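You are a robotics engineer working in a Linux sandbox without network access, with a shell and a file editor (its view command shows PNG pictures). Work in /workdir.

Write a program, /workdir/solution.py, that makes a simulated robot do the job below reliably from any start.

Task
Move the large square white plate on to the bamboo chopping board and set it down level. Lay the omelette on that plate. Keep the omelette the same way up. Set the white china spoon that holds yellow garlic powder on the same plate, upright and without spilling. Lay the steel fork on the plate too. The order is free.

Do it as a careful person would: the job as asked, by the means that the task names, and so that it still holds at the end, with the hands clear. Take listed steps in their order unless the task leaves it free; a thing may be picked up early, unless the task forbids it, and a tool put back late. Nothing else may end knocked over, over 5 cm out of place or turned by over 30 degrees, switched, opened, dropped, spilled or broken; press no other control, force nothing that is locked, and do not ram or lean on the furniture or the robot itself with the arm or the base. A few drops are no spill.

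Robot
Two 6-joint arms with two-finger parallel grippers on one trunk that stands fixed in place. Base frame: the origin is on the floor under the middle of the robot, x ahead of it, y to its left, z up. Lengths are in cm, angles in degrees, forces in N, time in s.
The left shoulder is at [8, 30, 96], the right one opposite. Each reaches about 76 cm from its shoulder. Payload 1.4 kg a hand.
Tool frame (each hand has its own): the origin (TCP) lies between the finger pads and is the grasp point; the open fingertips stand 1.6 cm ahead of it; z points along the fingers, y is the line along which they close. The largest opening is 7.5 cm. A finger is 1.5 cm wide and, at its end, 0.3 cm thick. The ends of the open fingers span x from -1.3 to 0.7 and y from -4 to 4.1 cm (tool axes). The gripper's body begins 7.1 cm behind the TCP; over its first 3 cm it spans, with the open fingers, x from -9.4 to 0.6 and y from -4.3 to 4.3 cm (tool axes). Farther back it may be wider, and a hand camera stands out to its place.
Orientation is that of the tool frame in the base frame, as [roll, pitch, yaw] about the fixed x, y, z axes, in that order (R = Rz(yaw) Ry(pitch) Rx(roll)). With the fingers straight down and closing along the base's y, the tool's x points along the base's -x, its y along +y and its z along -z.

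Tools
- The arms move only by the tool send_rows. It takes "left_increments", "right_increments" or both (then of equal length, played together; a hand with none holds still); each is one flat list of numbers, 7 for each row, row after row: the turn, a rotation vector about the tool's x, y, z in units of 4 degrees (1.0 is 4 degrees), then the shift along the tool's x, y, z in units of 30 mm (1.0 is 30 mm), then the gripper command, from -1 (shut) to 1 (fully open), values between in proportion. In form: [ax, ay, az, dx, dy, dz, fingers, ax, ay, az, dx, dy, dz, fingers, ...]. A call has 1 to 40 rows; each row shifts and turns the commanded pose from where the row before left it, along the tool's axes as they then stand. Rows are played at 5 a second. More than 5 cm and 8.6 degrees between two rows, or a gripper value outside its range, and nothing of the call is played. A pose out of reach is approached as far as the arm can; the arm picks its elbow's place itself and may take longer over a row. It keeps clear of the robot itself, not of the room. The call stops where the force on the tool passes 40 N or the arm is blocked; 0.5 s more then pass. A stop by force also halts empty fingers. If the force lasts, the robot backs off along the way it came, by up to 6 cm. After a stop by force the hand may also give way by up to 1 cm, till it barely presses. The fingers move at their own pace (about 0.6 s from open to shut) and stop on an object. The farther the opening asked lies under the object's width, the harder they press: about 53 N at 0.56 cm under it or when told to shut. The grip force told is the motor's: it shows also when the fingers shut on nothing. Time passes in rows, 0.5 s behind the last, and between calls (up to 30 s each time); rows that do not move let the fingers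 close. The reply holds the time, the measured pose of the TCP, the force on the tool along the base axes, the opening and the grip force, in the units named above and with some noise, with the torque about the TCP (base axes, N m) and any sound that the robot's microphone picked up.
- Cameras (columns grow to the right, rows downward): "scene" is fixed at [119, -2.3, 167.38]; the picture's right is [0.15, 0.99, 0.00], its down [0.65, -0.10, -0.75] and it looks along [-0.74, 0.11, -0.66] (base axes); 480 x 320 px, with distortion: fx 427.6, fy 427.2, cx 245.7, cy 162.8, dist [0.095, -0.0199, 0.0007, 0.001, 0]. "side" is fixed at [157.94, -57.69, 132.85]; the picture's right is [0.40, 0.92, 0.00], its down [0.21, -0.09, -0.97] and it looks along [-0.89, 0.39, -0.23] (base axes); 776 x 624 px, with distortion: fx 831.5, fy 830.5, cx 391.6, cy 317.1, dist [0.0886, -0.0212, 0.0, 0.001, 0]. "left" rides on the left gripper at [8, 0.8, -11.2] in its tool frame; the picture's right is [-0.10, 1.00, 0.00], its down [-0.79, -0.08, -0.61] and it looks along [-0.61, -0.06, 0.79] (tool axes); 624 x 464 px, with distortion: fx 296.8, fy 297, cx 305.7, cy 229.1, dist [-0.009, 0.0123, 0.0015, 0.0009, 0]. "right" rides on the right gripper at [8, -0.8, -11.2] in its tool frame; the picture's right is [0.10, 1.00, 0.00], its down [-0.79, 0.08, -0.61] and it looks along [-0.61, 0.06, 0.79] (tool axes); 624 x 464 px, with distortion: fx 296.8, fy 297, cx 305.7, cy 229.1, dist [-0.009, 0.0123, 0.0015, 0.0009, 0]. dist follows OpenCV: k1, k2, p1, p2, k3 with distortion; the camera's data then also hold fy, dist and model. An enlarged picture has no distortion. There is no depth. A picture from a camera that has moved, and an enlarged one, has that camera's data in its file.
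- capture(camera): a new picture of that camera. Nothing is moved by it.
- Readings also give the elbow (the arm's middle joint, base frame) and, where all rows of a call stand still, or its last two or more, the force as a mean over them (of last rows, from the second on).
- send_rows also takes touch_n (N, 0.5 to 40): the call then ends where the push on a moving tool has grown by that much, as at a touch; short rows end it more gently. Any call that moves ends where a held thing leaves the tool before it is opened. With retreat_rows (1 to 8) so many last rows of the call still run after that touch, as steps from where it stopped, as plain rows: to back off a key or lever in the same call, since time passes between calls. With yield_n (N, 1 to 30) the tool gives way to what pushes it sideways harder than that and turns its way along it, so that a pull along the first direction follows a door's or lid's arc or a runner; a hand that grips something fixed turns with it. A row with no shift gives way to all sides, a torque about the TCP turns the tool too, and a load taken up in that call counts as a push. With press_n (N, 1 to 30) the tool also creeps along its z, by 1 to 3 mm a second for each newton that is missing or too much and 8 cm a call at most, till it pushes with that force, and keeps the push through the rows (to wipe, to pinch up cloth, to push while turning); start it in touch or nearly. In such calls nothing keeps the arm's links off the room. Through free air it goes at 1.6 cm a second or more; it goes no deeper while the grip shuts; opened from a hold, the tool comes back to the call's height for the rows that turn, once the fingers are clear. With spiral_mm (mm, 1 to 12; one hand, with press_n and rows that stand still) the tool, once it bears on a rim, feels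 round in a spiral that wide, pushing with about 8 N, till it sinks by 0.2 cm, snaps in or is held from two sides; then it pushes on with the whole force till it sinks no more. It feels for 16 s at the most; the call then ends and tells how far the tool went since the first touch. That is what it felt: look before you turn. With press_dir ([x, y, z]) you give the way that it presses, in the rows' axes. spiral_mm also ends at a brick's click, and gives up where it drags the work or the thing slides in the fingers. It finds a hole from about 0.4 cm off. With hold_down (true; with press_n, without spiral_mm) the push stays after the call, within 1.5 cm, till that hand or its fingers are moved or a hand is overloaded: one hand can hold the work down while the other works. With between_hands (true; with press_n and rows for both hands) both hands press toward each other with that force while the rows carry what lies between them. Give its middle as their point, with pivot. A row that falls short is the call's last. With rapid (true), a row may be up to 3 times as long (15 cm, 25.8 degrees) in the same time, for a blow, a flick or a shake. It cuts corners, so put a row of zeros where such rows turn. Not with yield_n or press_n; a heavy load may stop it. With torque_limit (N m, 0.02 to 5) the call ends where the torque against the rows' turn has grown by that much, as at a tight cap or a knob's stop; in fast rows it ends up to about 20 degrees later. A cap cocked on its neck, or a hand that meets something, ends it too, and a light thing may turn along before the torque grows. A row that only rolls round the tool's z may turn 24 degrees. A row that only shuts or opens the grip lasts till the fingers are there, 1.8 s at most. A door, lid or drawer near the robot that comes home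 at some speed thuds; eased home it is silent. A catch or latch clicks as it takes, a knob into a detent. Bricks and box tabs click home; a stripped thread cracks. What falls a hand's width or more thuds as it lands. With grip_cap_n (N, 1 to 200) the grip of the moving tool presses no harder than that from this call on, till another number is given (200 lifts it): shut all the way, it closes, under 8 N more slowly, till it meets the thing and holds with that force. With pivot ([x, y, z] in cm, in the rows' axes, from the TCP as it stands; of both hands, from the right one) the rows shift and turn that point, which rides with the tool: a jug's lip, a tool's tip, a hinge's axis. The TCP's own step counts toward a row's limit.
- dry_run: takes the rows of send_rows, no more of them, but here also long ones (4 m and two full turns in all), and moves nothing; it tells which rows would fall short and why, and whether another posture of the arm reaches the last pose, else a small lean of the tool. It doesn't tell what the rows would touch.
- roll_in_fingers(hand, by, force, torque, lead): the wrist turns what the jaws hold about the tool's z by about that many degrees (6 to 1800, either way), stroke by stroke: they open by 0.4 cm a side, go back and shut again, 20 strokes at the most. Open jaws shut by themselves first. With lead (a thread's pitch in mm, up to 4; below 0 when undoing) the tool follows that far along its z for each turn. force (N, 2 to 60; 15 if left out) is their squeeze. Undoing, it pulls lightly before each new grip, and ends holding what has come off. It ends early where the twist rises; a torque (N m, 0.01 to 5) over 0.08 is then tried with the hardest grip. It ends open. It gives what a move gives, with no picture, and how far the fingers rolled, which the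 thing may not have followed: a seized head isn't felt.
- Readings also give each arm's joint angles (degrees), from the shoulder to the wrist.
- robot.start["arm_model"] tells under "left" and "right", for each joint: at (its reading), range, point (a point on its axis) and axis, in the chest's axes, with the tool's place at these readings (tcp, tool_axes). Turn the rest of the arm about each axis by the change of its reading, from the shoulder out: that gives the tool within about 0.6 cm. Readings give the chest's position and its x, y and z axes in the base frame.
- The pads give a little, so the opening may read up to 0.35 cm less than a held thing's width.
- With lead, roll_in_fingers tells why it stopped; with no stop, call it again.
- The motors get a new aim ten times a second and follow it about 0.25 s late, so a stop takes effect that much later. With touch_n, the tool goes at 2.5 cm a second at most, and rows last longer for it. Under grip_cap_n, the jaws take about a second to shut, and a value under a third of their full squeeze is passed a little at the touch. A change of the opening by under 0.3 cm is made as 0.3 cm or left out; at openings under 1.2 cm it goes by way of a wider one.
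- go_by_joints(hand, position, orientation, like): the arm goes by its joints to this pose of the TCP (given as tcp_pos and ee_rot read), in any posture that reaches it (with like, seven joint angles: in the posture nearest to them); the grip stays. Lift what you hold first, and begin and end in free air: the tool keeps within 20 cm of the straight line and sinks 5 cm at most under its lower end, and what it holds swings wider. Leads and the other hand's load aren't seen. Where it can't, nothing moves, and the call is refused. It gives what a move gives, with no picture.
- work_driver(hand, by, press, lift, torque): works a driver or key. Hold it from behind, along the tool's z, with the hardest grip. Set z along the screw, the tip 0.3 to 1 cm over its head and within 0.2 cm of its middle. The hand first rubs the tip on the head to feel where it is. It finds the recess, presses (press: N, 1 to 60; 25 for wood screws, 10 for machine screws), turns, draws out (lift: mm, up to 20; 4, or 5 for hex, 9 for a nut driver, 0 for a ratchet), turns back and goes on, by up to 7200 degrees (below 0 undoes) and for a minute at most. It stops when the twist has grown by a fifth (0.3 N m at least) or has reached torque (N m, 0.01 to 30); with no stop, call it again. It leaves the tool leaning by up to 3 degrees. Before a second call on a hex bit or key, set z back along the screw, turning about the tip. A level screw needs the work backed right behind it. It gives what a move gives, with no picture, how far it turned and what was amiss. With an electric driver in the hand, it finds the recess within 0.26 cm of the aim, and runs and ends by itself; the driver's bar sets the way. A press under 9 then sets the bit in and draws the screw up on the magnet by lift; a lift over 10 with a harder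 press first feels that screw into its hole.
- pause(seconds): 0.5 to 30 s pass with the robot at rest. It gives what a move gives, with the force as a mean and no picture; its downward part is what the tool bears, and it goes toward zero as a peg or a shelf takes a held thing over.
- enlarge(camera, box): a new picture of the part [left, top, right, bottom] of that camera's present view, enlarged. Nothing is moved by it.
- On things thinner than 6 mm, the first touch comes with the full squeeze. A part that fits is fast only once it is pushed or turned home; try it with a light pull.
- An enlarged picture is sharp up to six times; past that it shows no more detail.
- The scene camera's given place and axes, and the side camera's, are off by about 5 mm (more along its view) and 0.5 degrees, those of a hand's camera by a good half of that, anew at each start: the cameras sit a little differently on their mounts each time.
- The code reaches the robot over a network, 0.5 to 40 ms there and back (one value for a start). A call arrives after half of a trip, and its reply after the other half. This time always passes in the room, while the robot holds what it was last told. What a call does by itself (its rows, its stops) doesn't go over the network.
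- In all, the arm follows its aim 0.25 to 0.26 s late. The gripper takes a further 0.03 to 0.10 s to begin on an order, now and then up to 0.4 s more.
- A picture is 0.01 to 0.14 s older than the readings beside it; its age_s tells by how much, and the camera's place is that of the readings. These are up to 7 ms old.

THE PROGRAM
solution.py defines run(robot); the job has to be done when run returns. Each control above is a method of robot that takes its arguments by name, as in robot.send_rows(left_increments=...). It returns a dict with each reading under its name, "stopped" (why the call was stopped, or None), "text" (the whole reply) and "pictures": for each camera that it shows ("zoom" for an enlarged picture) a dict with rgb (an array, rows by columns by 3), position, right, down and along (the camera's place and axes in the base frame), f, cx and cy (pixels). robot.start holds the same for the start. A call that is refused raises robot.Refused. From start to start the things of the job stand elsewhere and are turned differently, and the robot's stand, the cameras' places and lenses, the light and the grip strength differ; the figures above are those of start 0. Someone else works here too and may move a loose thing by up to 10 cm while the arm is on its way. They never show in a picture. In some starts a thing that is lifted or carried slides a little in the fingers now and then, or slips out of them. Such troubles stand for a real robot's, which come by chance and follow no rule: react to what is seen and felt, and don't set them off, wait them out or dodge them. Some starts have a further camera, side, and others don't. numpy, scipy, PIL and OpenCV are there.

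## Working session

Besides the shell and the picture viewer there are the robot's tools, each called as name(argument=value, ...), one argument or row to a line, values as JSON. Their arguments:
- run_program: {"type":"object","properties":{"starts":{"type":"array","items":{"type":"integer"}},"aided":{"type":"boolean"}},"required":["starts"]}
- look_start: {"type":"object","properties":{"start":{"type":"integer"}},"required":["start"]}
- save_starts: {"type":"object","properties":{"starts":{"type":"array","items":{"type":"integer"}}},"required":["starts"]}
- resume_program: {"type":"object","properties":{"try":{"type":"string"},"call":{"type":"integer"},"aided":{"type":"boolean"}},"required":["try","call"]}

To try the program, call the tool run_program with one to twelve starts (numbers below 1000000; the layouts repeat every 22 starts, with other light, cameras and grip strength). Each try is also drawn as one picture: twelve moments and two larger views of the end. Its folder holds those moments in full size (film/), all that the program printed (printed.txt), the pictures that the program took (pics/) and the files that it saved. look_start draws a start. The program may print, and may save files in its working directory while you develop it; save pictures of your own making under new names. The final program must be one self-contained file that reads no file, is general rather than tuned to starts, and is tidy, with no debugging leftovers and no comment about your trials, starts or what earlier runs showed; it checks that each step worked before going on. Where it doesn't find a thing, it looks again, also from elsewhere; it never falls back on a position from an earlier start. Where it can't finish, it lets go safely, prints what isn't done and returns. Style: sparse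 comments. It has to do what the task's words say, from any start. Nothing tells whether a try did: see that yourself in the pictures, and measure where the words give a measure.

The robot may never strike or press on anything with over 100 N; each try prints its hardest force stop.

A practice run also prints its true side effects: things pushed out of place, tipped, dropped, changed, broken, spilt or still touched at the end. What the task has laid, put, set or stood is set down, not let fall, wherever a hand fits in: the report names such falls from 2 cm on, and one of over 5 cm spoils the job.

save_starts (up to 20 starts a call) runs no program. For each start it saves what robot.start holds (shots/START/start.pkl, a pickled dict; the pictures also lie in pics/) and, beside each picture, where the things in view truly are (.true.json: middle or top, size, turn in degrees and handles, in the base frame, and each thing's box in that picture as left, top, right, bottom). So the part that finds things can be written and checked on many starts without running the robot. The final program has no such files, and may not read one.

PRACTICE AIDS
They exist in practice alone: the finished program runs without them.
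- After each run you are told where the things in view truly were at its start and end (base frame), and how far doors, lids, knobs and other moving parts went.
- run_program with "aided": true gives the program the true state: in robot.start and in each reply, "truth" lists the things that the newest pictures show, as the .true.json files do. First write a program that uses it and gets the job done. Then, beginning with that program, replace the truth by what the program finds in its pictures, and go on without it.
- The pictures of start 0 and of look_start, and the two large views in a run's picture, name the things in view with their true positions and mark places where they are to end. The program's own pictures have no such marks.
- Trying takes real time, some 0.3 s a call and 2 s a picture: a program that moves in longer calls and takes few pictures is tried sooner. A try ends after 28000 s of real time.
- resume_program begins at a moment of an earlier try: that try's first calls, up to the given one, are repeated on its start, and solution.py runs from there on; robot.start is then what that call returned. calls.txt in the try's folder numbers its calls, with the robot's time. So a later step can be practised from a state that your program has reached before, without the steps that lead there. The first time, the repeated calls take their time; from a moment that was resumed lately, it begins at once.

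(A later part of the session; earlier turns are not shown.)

```bash
cd /workdir; cp -r src /tmp/src_048; cp /tmp/src_040/e_room.py src/e_room.py; python3 dev/build.py; wc solution.py; diff solution.py /tmp/final_c.py; cat src/e_room.py
```

```text
 1497  8036 69263 solution.py
618,621d617
< class Slipped(Stopped):
<     """It did so because it felt the held thing go."""
< 
< 
772,773c768
<                 why = self.reply["stopped"] or "out of reach"
<                 raise Slipped(why) if "left the tool" in why else Stopped(why)
---
>                 raise Stopped(self.reply["stopped"] or "out of reach")
811d805
<         """Moves the fingers all the way, even if a soft thing shifts between them."""
813,815c807
<         for _ in range(3):
<             with contextlib.suppress(Slipped):
<                 return self.play([], rest, **({"grip_cap_n": force} if force else {}))
---
>         self.play([], rest, **({"grip_cap_n": force} if force else {}))


# ---------------------------------------------------------------- what stands where

AREA = np.array([30.0, -50.0]), np.array([72.0, 65.0])
SUPPORTS = "scale", "board", "plate"


class Room(dict):
    """The things' poses by name."""

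    def only(self, *names):
        return Room({name: pose for name, pose in self.items() if name in names})

    def without(self, *names):
        return self.only(*(set(self) - set(names)))

    def reliefs(self, x, y):
        """For each thing, the distance from its outline and the height of its top."""
        for name, pose in self.items():
            u, v, _ = np.moveaxis(flat_pose(*pose.p, pose.yaw).local(np.stack([x, y, 0 * x], -1)), -1, 0)
            yield SHAPES[name].distance(u, v), plane(pose)(x, y) + SHAPES[name].top(u, v)

    def height(self, x, y, margin=0.0):
        tops = [top * (distance < margin) for distance, top in self.reliefs(x, y)]
        return np.max([level(COUNTER)(x, y)] + tops, 0)

    def grounds(self, name):
        """The heights that the thing may be standing on: it can also lie under the plate's rim."""
        if name not in GRIPS:
            return (level(COUNTER + SCALE_HEIGHT * (name == "plate")),)
        over, under, (x0, y0, _) = self.only("board", "plate").height, self.only("board").height, self["plate"].p
        return over, lambda x, y: np.where(np.hypot(x - x0, y - y0) < PLATE_FOOT + 1, over(x, y), under(x, y))

    def headroom(self, points, margin=0.0):
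        """How far each set of points can sink."""
        return gaps(points, lambda x, y: self.height(x, y, margin)).min(-1)

    def clearance(self, points):
        """How near each set of points comes to a thing."""
        x, y, z = np.moveaxis(points, -1, 0)
        return np.min([level(9.0)(x, y)] + [np.maximum(d, z - top) for d, top in self.reliefs(x, y)], 0).min(-1)

    def bodies(self, *names):
        for name, pose in self.only(*names).items():
            feet = SHAPES[name].feet
            yield pose.carry(np.vstack([feet, np.c_[feet[:, :2] * 1.05, SHAPES[name].top(*feet[:, :2].T) + 0.2]]))

    def is_laid(self, name):
        """Whether the plate stands flat on the board, or a thing lies well on the plate."""
        if name not in self or "plate" not in self:
            return False
        if name == "plate":
            return board_distance(*self["board"].local(self["plate"].p)[:2]) < -PLATE_FOOT - 0.5
        feet = SHAPES[name].feet
        feet = self[name].carry(feet[feet[:, 2] < 0.3])
        return (np.hypot(*self["plate"].local(self[name].p)[:2]) < GRIPS[name].leeway
                and plate_distance(*self["plate"].local(feet).T[:2]).max() < 0)

    def way_across(self, points, start, end, height, pace):
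        """Level poses that keep the points that high over everything between two places."""
        swing = wrap(end.yaw - start.yaw)
        length = max(np.linalg.norm(end.p - start.p), abs(swing) / 4, 1.0)
        t = np.r_[0, eased(int(1.5 * length / pace) + 2)]
        x, y, _ = (start.p + t[:, None] * (end.p - start.p)).T
        need = height - self.headroom(flat_pose(x, y, 0, start.yaw + t * swing).carry(points), 2.5)
        z = (need - 0.8 * length * np.abs(t[:, None] - t)).max(1)
        return flat_pose(x, y, z, start.yaw + t * swing)


# ---------------------------------------------------------------- choosing holds and places

# Where along it and how askew a thing may be taken, its height and width there, how much deeper to go after a miss,
# the fingers' opening before and on it, their force, how far its ends droop, its place on the plate, and how far
# from the middle it may end.
Grip = namedtuple("Grip", "stations skews height width deeper opening shut force droop slot leeway")
GRIPS = {"omelette": Grip((-1.2, 0, 1.2), range(-20, 21, 10), 1.2, 5.7, 0.4, 7.5, 3.9, 6, 2.6, (0, -4.5), 7.5),
         "fork": Grip((-6.5, -4.5, -3, -1.5, -0.5, 1, 2.5), (-10, 0, 10), 0.95, 0.8, 0.15, 3.0, 0, 30, 0, (0, 0.5), 9),
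         "spoon": Grip((0,), range(-40, 41, 10), 1.3, 4.1, 0.1, 6.0, 0, 15, 0, (0.5, 4.5), 6.5)}
PINCH = np.array([-0.05, 0.0, 0.7])
TIP_GAP, RELEASE = 0.2, 0.9
RIM_OPENING, RIM_PINCH, RIM_DEPTH = 1.7, np.array([-0.9, 0.0, 0.0]), 1.4
RIM_GAPE, RIM_RISE = 3.0, 0.3  # while sliding on; the rise keeps the lower finger off the scale
PLATE_WEIGHT, PLATE_LIFT = 5.5, 1.9

# The hold is the tool's pose in the thing's frame, the place the thing's pose at the end.
Plan = namedtuple("Plan", "merit arm opening hold place")


def hover(pose):
    return backed(pose, 3.0, 3.0)


def hand_points(opening):
    return np.vstack(hand_parts(opening))


def enough(value, least, plenty):
    """Nought when there is plenty, -1 at the least that will do, and hopeless below it."""
    return np.where(value < least, -np.inf, -(np.maximum(plenty - value, 0) / (plenty - least)) ** 2)


def ease_of_reach(arm, *stacks):
    return enough(np.min([arm.room(poses) for poses in stacks], 0), 2.5, 14)


def board_views(room, arm):
    """Hand poses that show the board well, each as unlike the others as can be."""
    board = room["board"]
    x, y, z, heading, lean, roll = np.hstack([
        combinations(np.arange(24, 53, 4), board.p[1] + np.arange(-30, 31, 6), (101, 104, 108),
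                     np.arange(-100, 101, 20), *manner)
        for manner in (((0, 15, 30), (0,)), ((60, 75), (-90, 90)))])
    poses = Pose(np.c_[x, y, z], tool_axes(heading, lean) @ rot("z", roll))
    poses = poses.pick(arm.room(poses) > 12)
    hand = poses.carry(np.vstack([PALM[::3], CAMERA[::3]]))
    poses = poses.pick((hand[..., 2].min(1) > COUNTER + 10) & (hand[..., 0].min(1) > 17))
    eyes = poses @ arm.mount
    edge = BOARD_OUTLINE[0][::4]
    marks = board.carry(np.c_[edge, np.full(len(edge), 0.5)])
    seen = eyes.inverse().carry(marks)
    u, v = np.moveaxis(seen[..., :2] / np.maximum(seen[..., 2:], 0.1), -1, 0)
    rays = eyes.p[:, None] - marks
    worth = ((np.abs(u) < 0.92) & (v > -0.66) & (v < 0.2) & ((v < -0.1) | (np.abs(np.abs(u) - 0.45) > 0.2))
             & clear_of_plate(room.get("plate"), marks, eyes.p[:, None], 1.5)
             & (rays[..., 2] > 0.25 * np.linalg.norm(rays, axis=2))).mean(1)
    good = worth > 0.75 * worth.max()
    poses, worth = poses.pick(good), worth[good]
    q = arm.rough_motors(poses) * [1.5, 1, 1, 1, 1, 0.5]
    chosen = [worth.argmax()]
    while True:
        yield poses.pick(chosen[-1])
        chosen.append((np.linalg.norm(q[:, None] - q[chosen], axis=2).min(1) * worth).argmax())


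def rim_holds():
    side, aside, slant, flip = combinations((0, 90, 180, 270), (-12, 0, 12), range(-45, 46, 15), (-1, 1))
    out = rot("z", side + aside)[..., 0]
    radii = np.arange(10, 15, 0.02)
    edge = radii[np.abs(plate_distance(*(out[:, :2].T[..., None] * radii))).argmin(1)]
    x, y, _ = (out * (edge - RIM_DEPTH)[:, None]).T

    def middle(x, y):
        return (plate_top(x, y) + plate_bottom(x, y)) / 2

    normal = np.c_[middle(x - 0.5, y) - middle(x + 0.5, y), middle(x, y - 0.5) - middle(x, y + 0.5), 0 * x + 1]
    normal /= np.linalg.norm(normal, axis=1, keepdims=True)
    across = np.cross(out, normal)
    across /= np.linalg.norm(across, axis=1, keepdims=True)
    R = np.stack([across, normal, np.cross(across, normal)], -1)
    R = np.where((R[..., 2] * out).sum(1)[:, None, None] > 0, R @ rot("y", 180), R)
    R = R @ rot("y", slant) @ rot("z", 90 - 90 * flip)
    return Pose(np.c_[x, y, middle(x, y)] - R @ RIM_PINCH, R), -0.5 * (slant / 45) ** 2 - 0.1 * np.abs(aside) / 12


def plate_plans(room, arm):
    """Ways to pinch the plate's rim and set it on the board, the best first."""
    def merit(tools, room):
        parts = [backed(tools, back).carry(part) for back in (0, 2, 4.5) for part in hand_parts(RIM_OPENING)]
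        fingers = np.min([room.without("plate").headroom(p, 0.5) for k, p in enumerate(parts) if k % 5 < 2], 0)
        body = np.min([room.headroom(p, 1.0) for k, p in enumerate(parts) if k % 5 >= 2], 0)
        return (enough(fingers, 0.1, 0.7) + enough(body, 0.5, 1.5)
                + ease_of_reach(arm, tools, backed(tools, 4.5), backed(tools, 0, 3), backed(tools, 4.5, 6)))

    plate, board = room["plate"], room["board"]
    away = (plate.p - board.p) * [1, 1, 0]
    middle = board.p + 1.2 * away / np.linalg.norm(away) + BOARD_HEIGHT * UP
    holds, taking = rim_holds()
    taking = taking + merit(plate @ holds, room)
    holds, taking = holds.pick(np.isfinite(taking)), taking[np.isfinite(taking)]
    plans = []
    for swing in range(-45, 46, 15) if len(taking) else ():
        place = flat_pose(*middle, plate.yaw + swing)
        total = taking + merit(place @ holds, Room(room, plate=place)) - 0.3 * abs(swing) / 45
        plans += [Plan(total[k], arm, RIM_OPENING, holds.pick(k), place) for k in np.flatnonzero(np.isfinite(total))]
    return sorted(plans, key=lambda plan: -plan.merit)


def top_holds(room, arm, name, opening):
    """The best ways to take a thing from above, as plans without a place."""
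    grip, shape, thing = GRIPS[name], SHAPES[name], room[name]
    station, skew, flip, lean, bank = combinations(grip.stations, grip.skews, (0, 180), range(0, 46, 5),
                                                   (-26, -16, -8, 0, 8, 16, 26))
    R = tool_axes(skew + flip, lean, bank)
    tools = thing @ Pose(np.c_[station, 0 * skew, 0 * skew] - R @ PINCH, R)
    ground = room.only(*SUPPORTS) if thing.p[2] > COUNTER + 0.1 else Room()
    fingers = np.vstack(finger_points(opening))
    rise = np.maximum(TIP_GAP - ground.headroom(tools.carry(fingers), 0.2),
                      -0.6 - thing.local(tools.carry(fingers))[..., 2].min(1))
    tools = tools.shifted(rise[:, None] * UP)
    tips = np.max([thing.local(tools.carry(f))[..., 2].min(1) for f in finger_points(grip.width)], 0)
    merit = (ease_of_reach(arm, tools, hover(tools), backed(tools, 0, 3 + grip.droop))
             + 1.5 * enough(np.minimum(shape.top(station, 0 * station), grip.height) - tips, 0.15, 0.8)
             - 0.8 * (skew / max(grip.skews)) ** 2 - 0.3 * (lean / 45) ** 2 - 0.02 * np.abs(bank)
             - 4 * (station / shape.size) ** 2 - 0.6 * (grip.opening - opening))
    tools, merit = tools.pick(np.isfinite(merit)), merit[np.isfinite(merit)]
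    merit = (merit + 3 * enough(room.without(name, *ground).clearance(tools.carry(fingers)), -0.25, 0.8)
             + 2 * enough(room.clearance(tools.carry(np.vstack([PALM, MOTOR, CAMERA]))), 0.5, 1.3))
    return [Plan(merit[k], arm, opening, thing.inverse() @ tools.pick(k), None)
            for k in np.argsort(-merit)[:30] if np.isfinite(merit[k])]


def best_place(room, arm, name, hold):
    """Where on the plate the thing goes best, held like this: side by side, pointing away from the arm."""
    grip, shape, plate = GRIPS[name], SHAPES[name], room["plate"]
    bearing = np.degrees(np.arctan2(*(plate.p - MOUNT["left"])[1::-1]))
    across = np.arange(-grip.leeway + 1, grip.leeway - 0.9, 0.5)
    ahead, aside, swing = combinations((-1, 0, 1), across, range(-30, 31, 10))
    flip, forth = (180, -grip.slot[0]) if hold.R[0, 0] > 0 else (0, grip.slot[0])
    places = flat_pose(*plate.p, bearing) @ flat_pose(ahead + forth, aside, 0, swing + flip)
    dish, others = room.only("plate"), room.without(name, *SUPPORTS)
    places = places.shifted(-dish.headroom(places.carry(shape.feet))[:, None] * UP)
    fingers = hold.carry(np.vstack(finger_points(grip.width + RELEASE)))
    body = hold.carry(np.vstack([PALM, MOTOR, CAMERA]))
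    drop = np.maximum(0.05 - dish.headroom(places.carry(fingers)), 0)
    places = places.shifted(drop[:, None] * UP)
    tools, feet = places @ hold, places.carry(shape.feet)
    overhang = plate_distance(*np.moveaxis(plate.local(feet), -1, 0)[:2]).max(1)
    merit = (ease_of_reach(arm, tools, hover(tools), backed(tools, 0, 3.5 + grip.droop)) + enough(-drop, -1.0, 0)
             + 1.5 * enough(others.clearance(places.carry(fingers)), 0.0, 0.6)
             + 1.5 * enough(others.clearance(feet * [1, 1, 0]), 0.15, 1.0)
             + enough(room.without(name).clearance(places.carry(body)), 0.4, 1.2) + enough(-overhang, -1.5, 0.3)
             - 0.1 * np.abs(ahead) - 0.4 * np.abs(aside - grip.slot[1]) - 0.8 * (swing / 30) ** 2)
    return merit.max(), places.pick(merit.argmax())


def laying_plan(room, arm, name):
    grip, best = GRIPS[name], None
    plans = top_holds(room, arm, name, grip.opening) + top_holds(room, arm, name, grip.width + RELEASE)
    for plan in sorted(plans, key=lambda plan: -plan.merit):
        if best and plan.merit < best.merit:
            break
        more, place = best_place(room, arm, name, plan.hold)
        if np.isfinite(more) and (best is None or plan.merit + more > best.merit):
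            best = plan._replace(merit=plan.merit + more, place=place)
    return best
```

```bash
cd /workdir; cat src/f_job.py
```

```text
# ---------------------------------------------------------------- the job

STEPS = {"plate": "the plate is not on the board", "omelette": "the omelette is not on the plate",
         "fork": "the fork is not on the plate", "spoon": "the garlic spoon is not on the plate"}
TRIES = 18
PARKED = {"left": Pose(np.array([21.0, 35, 105]), tool_axes(18, 20)),
          "right": Pose(np.array([19.0, -44, 105]), tool_axes(-38, 20))}


class Lost(Trouble):
    """A thing is not where it was taken to be."""


class Job:
    def __init__(self, robot):
        self.robot = robot
        self.arms = {hand: Arm(robot, hand) for hand in MOUNT}
        self.left = self.arms["left"]
        self.scene = View(robot.start["pictures"]["scene"])
        self.room = Room()
        self.at_work = self.hold = None
        self.dropped, self.misses, self.searches = set(), Counter(), 0

    # ------------------------------------------------------------ getting about

    def travel(self, arm, goal, pace=4.0):
        """By the joints, in an arc that clears everything."""
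        start, end = arm.q, arm.motors(goal)
        points = hand_points(arm.gap)
        for lift in range(0, 41, 5):
            def way(t):
                return start + t * (end - start) - [0, lift * np.sin(np.pi * t), 0, 0, 0, 0]

            poses = [arm.pose_at(way(t)) for t in np.linspace(0, 1, 21)]
            swept = np.array([pose.carry(points) for pose in poses])
            over = np.minimum(self.room.headroom(swept, 1.5), swept[..., 2].min(1) - COUNTER - 3)
            steps = np.array([apart(a, b) for a, b in zip(poses, poses[1:])]).max(0) * 20
            path = [way(t) for t in eased(int(1.4 * max(steps[0], steps[1] / 1.8) / pace) + 2)]
            if over.min() >= min(over[0], over[-1], 2.5) - 0.3 and arm.can_follow(path):
                return arm.follow(path)
        raise Trouble(f"the {arm.hand} arm has no free way")

    def park(self, arm):
        goal = PARKED[arm.hand]
        if arm.pose.p[2] < COUNTER:
            arm.glide(Pose(np.r_[arm.pose.p[:2] - [3, 0], COUNTER + 10], arm.pose.R), 2.5)
        if apart(arm.pose, goal)[0] > 2:
            self.travel(arm, goal)
        if np.greater(apart(arm.aim, arm.reading), (0.8, 2.0)).any():  # a stop has left the aim out of step
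            arm.aim_here()

    # ------------------------------------------------------------ looking

    def zoom(self, low, high):
        """An enlarged scene picture of that part of the counter."""
        corners = self.scene.project(box_points(*zip(low, high), (COUNTER, COUNTER + 5)))
        size = np.array(self.scene.free.shape[::-1])
        box = np.r_[corners.min(0).clip(0, size - 40), corners.max(0).clip(40, size)]
        view = photo(self.robot, "scene", box)
        view.pose, view.plate = self.scene.pose, self.room.get("plate")
        for arm in self.arms.values():
            view.hide(arm.bodies())
        return view

    def hand_view(self):
        view = self.left.look()
        view.plate = self.room.get("plate")
        return view

    def around(self, name, reach):
        return self.room[name].p[:2] - reach, self.room[name].p[:2] + reach

    def zoom_on(self, name, spare=4.0):
        return self.zoom(*self.around(name, SHAPES[name].size + spare))

    def overview(self, x, y):
        """What the left hand sees of that spot from high up."""
        arm = self.left
        heading = np.degrees(np.arctan2(*((x, y) - MOUNT["left"][:2])[::-1]))
        back, lean = combinations(range(2, 36, 2), range(0, 41, 5))
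        poses = Pose([x, y, COUNTER + 15] - back[:, None] * rot("z", heading)[:, 0], tool_axes(heading, lean))
        seen = (poses @ arm.mount).inverse().carry(np.array([[x, y, COUNTER + 2]]))[:, 0]
        merit = enough(arm.room(poses), 4, 10) - 5 * np.abs(seen[:, 1] / seen[:, 2] + 0.33) - 0.02 * lean
        if arm.gap < FULL_OPENING:
            arm.grip(FULL_OPENING)
        self.travel(arm, poses.pick(merit.argmax()))
        return self.hand_view()

    def locate(self, name, views, area, least=0.02):
        """Finds the thing anew, and tells how far it has moved and turned."""
        shape, before = SHAPES[name], self.room.get(name)
        pose, evidence = find(shape, views, self.room.grounds(name), *area, before)
        if evidence < least:
            raise Lost(f"the {name} is not to be seen")
        before = before or pose
        self.room[name] = pose.turned_like(before, shape.period)
        return np.hypot(*(pose.p - before.p)[:2]), abs(wrap(pose.yaw - before.yaw, shape.period))

    def plate_has_moved(self, views, within):
        """If it is seen elsewhere, notes where it and its load are now."""
        before, load = self.room["plate"], [name for name in GRIPS if self.room.is_laid(name)]
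        pose, evidence = find(PLATE, views, self.room.grounds("plate"), *self.around("plate", 11), before)
        pose = pose.turned_like(before, PLATE.period)
        if evidence < 0.1 or np.less(apart(before, pose), (within, 7 * within)).all():
            return False
        self.room["plate"] = pose
        for name in load:
            self.room[name] = pose @ before.inverse() @ self.room[name]
        return True

    def board_view(self, spare):
        view = self.zoom_on("board", spare)
        view.hide(self.room.bodies("plate"))
        return view

    def board_is_there(self):
        return refine(BOARD, [self.board_view(2)], level(COUNTER), self.room["board"], 0)[1] > -0.01

    def survey(self):
        """Finds the board and, if it shows, the plate, and sets the scene camera right by the board."""
        for arm in self.arms.values():
            self.park(arm)
        self.room.clear()
        whole = self.zoom(*AREA)
        self.locate("board", [whole], AREA)
        with contextlib.suppress(Lost):
            self.locate("plate", [whole], AREA)
        view, board = self.board_view(0), self.room["board"]

        def poses(x):
            return Pose(view.given.p + x[:3], turn(x[3:6]) @ view.given.R), flat_pose(x[6], x[7], COUNTER, x[8])

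        fit = Fit([0] * 6 + [*board.p[:2], board.yaw], [0.5] * 3 + [0.4] * 3 + [0.6, 0.6, 2])
        if fit.add_outline(view, poses):
            self.scene.pose, self.room["board"] = poses(fit.x)

    def calibrate(self, arm):
        arm.errors, views = Fit(ERROR_MEAN, ERROR_SPREAD), []
        arm.grip(FULL_OPENING)
        for goal in itertools.islice(board_views(self.room, arm), 14):
            try:
                self.travel(arm, goal)
            except Trouble:
                continue
            view = arm.look()
            view.hide(self.room.bodies("plate"), 8 if views else 25)
            if arm.learn_board(view, self.room["board"]):
                views.append(view)
            if len(views) == 6:
                break
        if len(views) < 4 or not self.board_is_there():
            raise Lost(f"the {arm.hand} hand's camera does not find the board")
        arm.learn_fingertips(views)
        arm.calibrated = True

    def seek(self, names):
        """Searches the whole counter; for what is not plain to see, also with the hand from changing places."""
        (x0, y0), (x1, y1) = AREA
        wide, close = [self.zoom((x0, y - 21), (x1, y + 21)) for y in np.linspace(y0 + 19, y1 - 19, 3)], []
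        for least in (0.12, 0.03):
            for view in wide + close if "plate" not in names else ():
                view.hide(self.room.bodies("scale"))
            for name in set(names) - set(self.room):
                with contextlib.suppress(Lost):
                    self.locate(name, wide + close, AREA, least / 2)
                    area, view = self.around(name, 5), self.zoom_on(name)
                    del self.room[name]
                    self.locate(name, [view] + close, area, least)
            if close or set(names) <= set(self.room):
                return
            self.searches += 1
            x, y = self.room["board"].p[:2] + [(3, 6), (-6, 0), (-2, -5)][self.searches % 3]
            close = [self.overview(x, y + aside) for aside in ((-25, -5) if "plate" in names else (0, 15, 32))]
            self.park(self.left)

    def refresh(self, names):
        for name in set(names) & set(self.room):
            try:
                self.locate(name, [self.zoom_on(name)], self.around(name, 5), 0.1)
            except Lost:
                del self.room[name]
        if not set(names) <= set(self.room):
            self.seek(names)

    def look_round(self):
        """Finds everything afresh, with the arms out of the way."""
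        for arm in self.arms.values():
            self.park(arm)
        self.refresh(["plate"])
        if "plate" not in self.room:
            raise Lost("the plate is not to be found")
        self.room.setdefault("scale", flat_pose(*self.room["plate"].p[:2], COUNTER, 0))
        if not self.board_is_there():
            self.locate("board", [self.board_view(11)], self.around("board", 12))
        self.refresh(GRIPS)

    # ------------------------------------------------------------ taking hold and letting go

    def is_holding(self):
        arm, name = self.at_work
        if name == "plate":
            return arm.gap == 0 and 0.12 < arm.opening < 1.2
        grip = GRIPS[name]
        if not grip.shut:
            return arm.gap == 0 and -0.75 < arm.opening - grip.width < 1.3
        while arm.squeeze < 1.2 and grip.shut - 1.1 < arm.gap <= grip.shut:
            arm.grip(arm.gap - 0.4, rest=3)
        return arm.squeeze > 0.4

    def check_hold(self):
        if not self.is_holding():
            raise Lost(f"the {self.at_work[1]} is not in the fingers")

    def let_go(self):
        """Ends a step that went wrong: sets down what is still held, and gets the hand clear."""
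        arm, name = self.at_work
        hold, self.hold = self.hold, None
        self.misses[name] += 1
        if hold:
            arm.grip(arm.gap, rest=5)
            if self.is_holding():
                sink = self.room.without(name).headroom((arm.pose @ hold.inverse()).carry(SHAPES[name].feet))
                arm.glide(backed(arm.pose, 0, -sink), 0.4, exactly=False, free=False)
            elif name in ("omelette", "fork"):
                self.dropped.add(name)
        self.release()

    def release(self):
        arm, name = self.at_work
        self.hold = None
        if arm.load is not NO_LOAD:
            goal = arm.pose
            arm.load, arm.bias = NO_LOAD, np.zeros(6)
            arm.trace([goal], exactly=False, free=False)
        start = arm.pose
        if name == "plate":
            arm.grip(max(arm.gap, RIM_OPENING), rest=3)
            arm.glide(backed(arm.pose, 4.5), 0.8, exactly=False, free=False)
            clear = backed(start, 4.5, 6)
        else:
            arm.grip(max(arm.gap, arm.opening + RELEASE * (arm.squeeze > 2), GRIPS[name].width + RELEASE), rest=4)
            arm.glide(backed(arm.pose, 0, 2.6), 0.7, exactly=False, free=False)
            clear = hover(start)
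        self.at_work = None
        arm.glide(clear, exactly=False)

    # ------------------------------------------------------------ the plate

    def plate_plan(self):
        for arm in self.arms.values():
            for plan in plate_plans(self.room, arm)[:6]:
                take, put = self.room["plate"] @ plan.hold, plan.place @ plan.hold
                stops = [backed(take, 4.5, 6), backed(take, 4.5), take, put, backed(put, 4.5), backed(put, 4.5, 6)]
                ends = [arm.q] + [arm.motors(pose) for pose in stops]
                if arm.can_follow(np.vstack([np.linspace(a, b, 6) for a, b in zip(ends, ends[1:])])):
                    return plan
        raise Trouble("the plate is out of reach")

    def check_plate(self):
        if self.plate_has_moved([self.zoom_on("plate")], 0.8):
            raise Lost("the plate has been moved")

    def take_plate(self, arm, hold):
        take = self.room["plate"] @ hold
        arm.grip(RIM_GAPE)
        self.travel(arm, backed(take, 4.5, 6))
        self.check_plate()
        arm.glide(backed(take, 4.5, -RIM_RISE))
        arm.settle(backed(take, 4.5, -RIM_RISE))
        self.at_work = arm, "plate"
        arm.glide(backed(take, 0, RIM_RISE), 0.8)
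        arm.gap = RIM_OPENING
        arm.glide(take, 0.3, free=False)
        self.check_plate()
        arm.grip(0, 200, rest=4)
        self.check_hold()
        self.hold = self.room["plate"].inverse() @ arm.pose

    def carry_plate(self, arm, place):
        start, end = arm.pose @ self.hold.inverse(), place.shifted(PLATE_LIFT * UP)
        arm.trace([between(start, end, t) @ self.hold for t in eased(int(apart(start, end)[0]) + 3)])
        arm.settle(end @ self.hold, 0.4)
        self.check_hold()
        self.room["plate"] = end

    def move_plate(self):
        plan = self.plate_plan()
        arm, place = plan.arm, plan.place
        if not arm.calibrated:
            return self.calibrate(arm)
        self.take_plate(arm, plan.hold)
        origin, lifted = self.room["plate"], backed(arm.pose, 0, PLATE_LIFT)
        arm.load = PLATE_WEIGHT, self.hold.inverse().p
        arm.glide(lifted, 0.4)
        arm.settle(lifted)
        self.carry_plate(arm, place)
        if not self.board_is_there():
            place = origin
            self.carry_plate(arm, place)
        arm.glide(place @ self.hold, 0.4, free=False)
        self.room["plate"] = place
        self.release()

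    # ------------------------------------------------------------ the things

    def close_in(self, name):
        """Brings the hand over the thing, until a fresh look agrees with the plan."""
        arm = self.left
        if arm.gap < FULL_OPENING:
            arm.grip(FULL_OPENING)
        for _ in range(5):
            plan = laying_plan(self.room, arm, name)
            if plan is None:
                raise Trouble(f"there is no safe way to take the {name}")
            self.travel(arm, hover(self.room[name] @ plan.hold))
            views = [self.hand_view(), self.zoom(*self.around(name, 20))]
            moves = [self.locate(name, views, self.around(name, 12))]
            for other in set(GRIPS) & set(self.room) - {name}:
                if apart(self.room[other], self.room[name])[0] < 18 and not self.room.is_laid(other):
                    with contextlib.suppress(Lost):
                        moves.append((self.locate(other, views, self.around(other, 11), 0.2)[0] / 2, 0))
            if (np.array(moves) < (1.2, 10)).all():
                return plan
        raise Lost(f"the {name} does not stay in place")

    def look_at_hold(self, views):
        """Notes how the thing now sits in the fingers."""
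        arm, name = self.at_work
        self.check_hold()
        thing = arm.pose @ self.hold.inverse()
        seen, evidence = find(SHAPES[name], views, [level(thing.p[2])], thing.p[:2] - 3, thing.p[:2] + 3, thing)
        swing = wrap(seen.yaw - thing.yaw, SHAPES[name].period)
        if evidence > 0.12 and abs(swing) < 50 and not GRIPS[name].droop:
            self.hold = Pose(seen.p, rot("z", swing) @ thing.R).inverse() @ arm.pose

    def aim(self, name, hold):
        """The hand's pose on the thing; it keeps its present turn if the joints allow no other."""
        arm, thing = self.left, self.room[name]
        if arm.room(thing @ hold) < 2.5:
            thing = Pose(thing.p, arm.pose.R @ hold.R.T)
        return thing @ hold

    def pick_up(self, name):
        arm, grip = self.left, GRIPS[name]
        plan = self.close_in(name)
        arm.grip(plan.opening)
        arm.glide(backed(self.aim(name, plan.hold), 0, 2.8))
        self.at_work = arm, name
        views = [self.hand_view(), self.zoom_on(name)]
        if np.greater(self.locate(name, views, self.around(name, 12)), (1.5, 12)).any():
            raise Lost(f"the {name} has been moved")
        close, evidence = refine(SHAPES[name], views[:1], plane(self.room[name]), self.room[name])
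        if evidence > 0.15:
            self.room[name] = close
        self.dropped.discard(name)
        arm.lower(backed(self.aim(name, plan.hold), 0, -grip.deeper * min(self.misses[name], 2)))
        arm.grip(grip.shut, grip.force, rest=7)
        self.check_hold()
        self.hold = self.room[name].inverse() @ arm.pose
        self.look_at_hold([self.hand_view(), self.zoom_on(name)])
        del self.room[name]
        return plan.place

    def carry(self, place):
        """Takes what is held to over that place, no higher than need be."""
        arm, name = self.at_work
        shape, thing = SHAPES[name], arm.pose @ self.hold.inverse()
        feet = shape.feet - GRIPS[name].droop * (0.3 + 0.7 * np.abs(shape.feet[:, :1]) / shape.size) * UP
        way = self.room.way_across(np.vstack([feet, self.hold.carry(hand_points(arm.opening))]),
                                   flat_pose(*thing.p, thing.yaw), place, 1.2, 1.2)
        arm.glide(way.pick(0) @ self.hold, 0.7)
        if (arm.pose @ self.hold.inverse()).p[2] < way.p[0, 2] - 0.4:
            arm.settle(way.pick(0) @ self.hold, tries=1)
        self.check_hold()
        arm.trace([way.pick(k) @ self.hold for k in range(1, len(way.p))])

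    def lay(self, name):
        arm, place = self.left, self.pick_up(name)

        def best(otherwise):
            merit, place = best_place(self.room, arm, name, self.hold)
            return place if np.isfinite(merit) else otherwise

        for _ in range(2):
            place = best(place)
            self.carry(place)
            views = [self.hand_view(), self.zoom_on("plate", 8)]
            if not self.plate_has_moved(views, 1.5):
                break
        else:
            raise Lost("the plate does not stay in place")
        self.look_at_hold(views)
        height = (arm.pose @ self.hold.inverse()).p[2] - place.p[2]
        arm.glide(backed(place @ self.hold, 0, height), 0.7)
        arm.lower(place @ self.hold)
        self.room[name] = place
        self.release()

    # ------------------------------------------------------------ all in turn

    def undone(self):
        return [name for name in STEPS if not self.room.is_laid(name)]

    def next_thing(self):
        """The first that is easy to take, or else the easiest; also what has fallen on to the plate."""
        merits, undone = {}, self.undone()
        for name in (set(undone) | self.dropped) & set(self.room):
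            plan = laying_plan(self.room, self.left, name)
            if plan and (name in undone or plan.merit > -3 and self.misses[name] < 3):
                merits[name] = -(self.misses[name] // 3), min(plan.merit + 3, 0)
        if undone and not merits:
            raise Lost(f"the {undone[0]} is not to be found, or cannot be taken")
        return max((name for name in GRIPS if name in merits), key=merits.get, default=None)

    def step(self):
        """Looks, does the next thing that is needed, and tells whether nothing was."""
        if self.at_work:
            self.let_go()
        if not self.left.calibrated:
            self.survey()
            self.calibrate(self.left)
        self.look_round()
        name = "plate" if "plate" in self.undone() else self.next_thing()
        if name == "plate":
            self.move_plate()
        elif name:
            self.lay(name)
        return name is None


def run(robot):
    job, trouble = Job(robot), "out of tries"
    for _ in range(TRIES):
        try:
            if job.step():
                return
        except (Trouble, robot.Refused) as error:
            trouble = error
    with contextlib.suppress(Trouble, robot.Refused):
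        if job.at_work:
            job.let_go()
        for arm in job.arms.values():
            job.park(arm)
    print("Not done:", "; ".join(STEPS[name] for name in job.undone()), f"({trouble})")
```

```bash
cd /workdir; cat src/d_arm.py
```

```text
# ---------------------------------------------------------------- one arm

SAG = np.array([0.0, 0.06, -0.06, 0.39, 1.1, 1.1])  # degrees per N m that the motors do not read
GIVE = np.array([0.75, 0.75, 0.75, 5.7, 5.7, 5.7])  # and those that they do read
LINK_WEIGHTS, HAND_MIDDLE = np.array([14.4, 9.6, 4.6, 3.9, 7.4]), [-4.2, 0, -10.5]
SWING_PLAY = 0.14
FRICTION_LAG = np.array([0.17, 0.3, 0.3, 0.25, 0.25, 0.2])
# Joint offsets, shift and tilt of the mount, shift and turn of the camera.
ERROR_MEAN = [0, 0.15, 0.7, 0, 0, 0, 0, 0, -0.3, 0, -1.05, 0, 0, 0, 0, 0, 0]
ERROR_SPREAD = [1, 0.6, 0.8, 3, 3, 3, 1.6, 1.3, 0.6, 0.6, 0.6, 0.3, 0.3, 0.3, 0.3, 0.3, 0.3]
NO_LOAD = 0.0, np.zeros(3)
TIP_MARKS = np.array([[0.62, -3.93, 1.6], [0.62, 3.93, 1.6]])


class Stopped(Trouble):
    """The robot cut a move short."""


class Slipped(Stopped):
    """It did so because it felt the held thing go."""


def eased(count):
    t = np.arange(1, count + 1) / count
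    return t - np.sin(2 * np.pi * t) / (4 * np.pi)


def between(start, end, t):
    return Pose(start.p + t * (end.p - start.p), turn(t * turn_of(end.R @ start.R.T)) @ start.R)


def backed(pose, back, up=0.0):
    return pose.shifted(up * UP - back * pose.R[..., 2])


def apart(a, b):
    return np.linalg.norm(a.p - b.p), np.linalg.norm(turn_of(a.R @ b.R.T))


class Arm:
    """Poses are true ones; joint angles are the motors'."""

    def __init__(self, robot, hand):
        self.robot, self.hand = robot, hand
        self.read(robot.start)
        self.aim, self.bias, self.gap = self.reading, np.zeros(6), FULL_OPENING
        self.mount = self.reading.inverse() @ View(robot.start["pictures"][hand]).given
        self.errors = Fit(ERROR_MEAN, ERROR_SPREAD)
        self.load = NO_LOAD
        self.calibrated = False

    def read(self, reply):
        self.reply = reply
        self.reading = Pose(np.array(reply[self.hand + "_tcp_pos"], float),
                            Rotation.from_euler("xyz", reply[self.hand + "_ee_rot"], degrees=True).as_matrix())
        self.q = joints(self.hand, self.reading)
        self.opening, self.squeeze = reply[self.hand + "_opening"], reply[self.hand + "_grasp_force"]

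    def aim_here(self):
        self.aim, self.bias = self.reading, np.zeros(6)

    def torques(self, q, own):
        bones, tool = skeleton(self.hand, q), forward(self.hand, q)
        swung = rot("z", q[0])
        axes = [UP, swung[:, 1], swung[:, 1], swung[:, 1], (tool.R @ rot("z", -q[5]))[:, 0], tool.R[:, 2]]
        weights = np.r_[own * LINK_WEIGHTS, self.load[0]]
        places = np.vstack([(bones[:-1] + bones[1:]) / 2, bones[-1], tool.carry(np.array([HAND_MIDDLE, self.load[1]]))])
        return np.array([np.cross(weights[first:] @ (places[first:] - bones[pivot]), -UP) @ axis / 100
                         for axis, pivot, first in zip(axes, (0, 0, 1, 2, 3, 3), (0, 0, 1, 2, 4, 4))])

    def sag(self, q):
        return SAG * self.torques(q, 1)

    def droop(self, q):
        return -GIVE * self.torques(q, 0)

    def footing(self, x):
        tilt = turn([x[9], x[10], 0])
        return Pose(MOUNT[self.hand] + x[6:9] - tilt @ MOUNT[self.hand], tilt)

    def bent(self, q):
        play = -SWING_PLAY * np.sign(joints(self.hand, self.aim)[0] - q[0])
        return q + self.sag(q) + [play, 0, 0, 0, 0, 0]

    def tool_at(self, bent, x):
        return self.footing(x) @ forward(self.hand, bent + x[:6])

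    def lens(self, x):
        return Pose(self.mount.p + x[11:14], turn(x[14:17]) @ self.mount.R)

    @property
    def pose(self):
        return self.tool_at(self.bent(self.q), self.errors.x)

    def pose_at(self, q):
        return self.tool_at(q + self.sag(q), self.errors.x)

    def rough_motors(self, poses):
        return joints(self.hand, self.footing(self.errors.x).inverse() @ poses) - self.errors.x[:6]

    def motors(self, pose):
        q = self.rough_motors(pose)
        return q - self.sag(q)

    def room(self, poses):
        """Degrees left to the nearest joint limit."""
        q = self.rough_motors(poses)
        return np.minimum(slack(q), slack(q + self.errors.x[:6]) + 1)

    def bodies(self):
        bones = skeleton(self.hand, self.q)
        cube = box_points(*[(-5, 5)] * 3)
        links = [np.vstack([a + cube, b + cube]) for a, b in zip(bones[:-1], bones[1:])]
        stalk = np.vstack([box_points((-2, 8), (-1.5, 1.5), (-13.5, -11.5))])
        return links + [self.pose.carry(part) for part in hand_parts(self.opening) + [stalk]]

    def look(self):
        view = photo(self.robot, self.hand)
        view.bent = self.bent(joints(self.hand, view.given @ self.mount.inverse()))
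        self.place_view(view)
        tool = view.pose @ self.lens(self.errors.x).inverse()
        view.hide([tool.carry(part) for part in hand_parts(self.opening)[:4]], 5 if self.calibrated else 10)
        return view

    def place_view(self, view):
        view.pose = self.tool_at(view.bent, self.errors.x) @ self.lens(self.errors.x)

    def learn_board(self, view, board):
        return self.errors.add_outline(view, lambda x: (self.tool_at(view.bent, x) @ self.lens(x), board))

    def learn_fingertips(self, views):
        """The open fingers are what stays dark in all the views."""
        view, grey, tips = views[0], np.max([v.grey for v in views], 0), []
        for guess in view.project(TIP_MARKS, self.mount):
            x, y = np.meshgrid(guess[0] + np.arange(-22, 22, 0.25), guess[1] + np.arange(-22, 28, 0.25))
            window = sample(grey, np.dstack([x, y]))
            labels, _ = ndimage.label(window < (np.percentile(window, 3) + np.percentile(window, 70)) / 2)
            finger = labels == np.bincount(labels[-1], labels[-1] > 0).argmax()
            if not labels[-1].any() or finger[0].any():
                return
            top = y[finger].min()
            tips.append([x[finger & (y < top + 2)].mean(), top])
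        self.errors.add(lambda x: np.repeat(view.project(TIP_MARKS, self.lens(x)) - tips, 12, 0).ravel())

    def rows(self, aims):
        steps = [a.inverse() @ b for a, b in zip([self.aim] + aims, aims)]
        fingers = 2 * self.gap / FULL_OPENING - 1
        return {self.hand + "_increments":
                [float(v) for step in steps for v in (*turn_of(step.R) / 4, *step.p / 3, fingers)]}

    def can_follow(self, path):
        aims = [forward(self.hand, path[k]) for k in np.unique(np.linspace(0, len(path) - 1, 30).astype(int))]
        try:
            return "every row is in reach" in self.robot.dry_run(**self.rows(aims))["text"]
        except self.robot.Refused:
            return False

    def play(self, path, rest=1, **options):
        """Sends the motors through these joint angles."""
        aims = [self.aim]
        for q in path:
            start, goal = aims[-1], forward(self.hand, q)
            distance, angle = apart(start, goal)
            count = int(max(distance / 4.5, angle / 8)) + 1
            aims += [between(start, goal, (k + 1) / count) for k in range(count)]
        aims = aims[1:] + aims[-1:] * rest
        while aims:
            now, aims = aims[:40], aims[40:]
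            self.read(self.robot.send_rows(**self.rows(now), **options))
            self.aim = now[-1]
            if self.reply["stopped"] or "out of reach" in self.reply["text"]:
                self.aim_here()
                why = self.reply["stopped"] or "out of reach"
                raise Slipped(why) if "left the tool" in why else Stopped(why)

    def follow(self, path, free=True, **options):
        """Like play, but ahead of the joints' friction and lag, which it learns in free air."""
        path = np.array(path)
        moving = np.clip((path - np.vstack([[self.q] * 3, path])[:len(path)]) / 0.2, -1, 1)
        self.play([q + FRICTION_LAG * m + self.bias + self.droop(q) for q, m in zip(path, moving)], **options)
        if free:
            self.bias = np.clip(self.bias + 0.8 * np.abs(moving[-1]) * (path[-1] - self.q), -4, 4)

    def trace(self, poses, exactly=True, **options):
        path = np.array([self.motors(pose) for pose in poses])
        if exactly and slack(path).min() < min(slack(self.q), 0) - 0.5:
            raise Trouble("the way is out of reach")
        self.follow(path.clip(*JOINT_RANGE.T), **options)

    def glide(self, goal, pace=1.5, **options):
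        """Straight to the goal, at about pace cm a row."""
        start = self.pose
        distance, angle = apart(start, goal)
        self.trace([between(start, goal, t) for t in eased(int(max(distance, angle / 2.5) / pace) + 2)], **options)

    def settle(self, goal, within=0.3, tries=3):
        for _ in range(tries):
            distance, angle = apart(self.pose, goal)
            if distance < within and angle < 8 * within:
                break
            self.follow([self.motors(goal)])

    def lower(self, goal):
        """The last of the way down, gently and far enough."""
        self.glide(backed(goal, 0, 0.7), 0.6)
        self.glide(goal, 0.25, free=False)
        short = self.pose.p[2] - goal.p[2]
        if short > 0.15:
            self.play([joints(self.hand, self.aim.shifted(-min(short, 0.4) * UP))])

    def grip(self, gap, force=None, rest=1):
        """Moves the fingers all the way, even if a soft thing shifts between them."""
        self.gap = float(np.clip(gap, 0, FULL_OPENING))
        for _ in range(3):
            with contextlib.suppress(Slipped):
                return self.play([], rest, **({"grip_cap_n": force} if force else {}))
```

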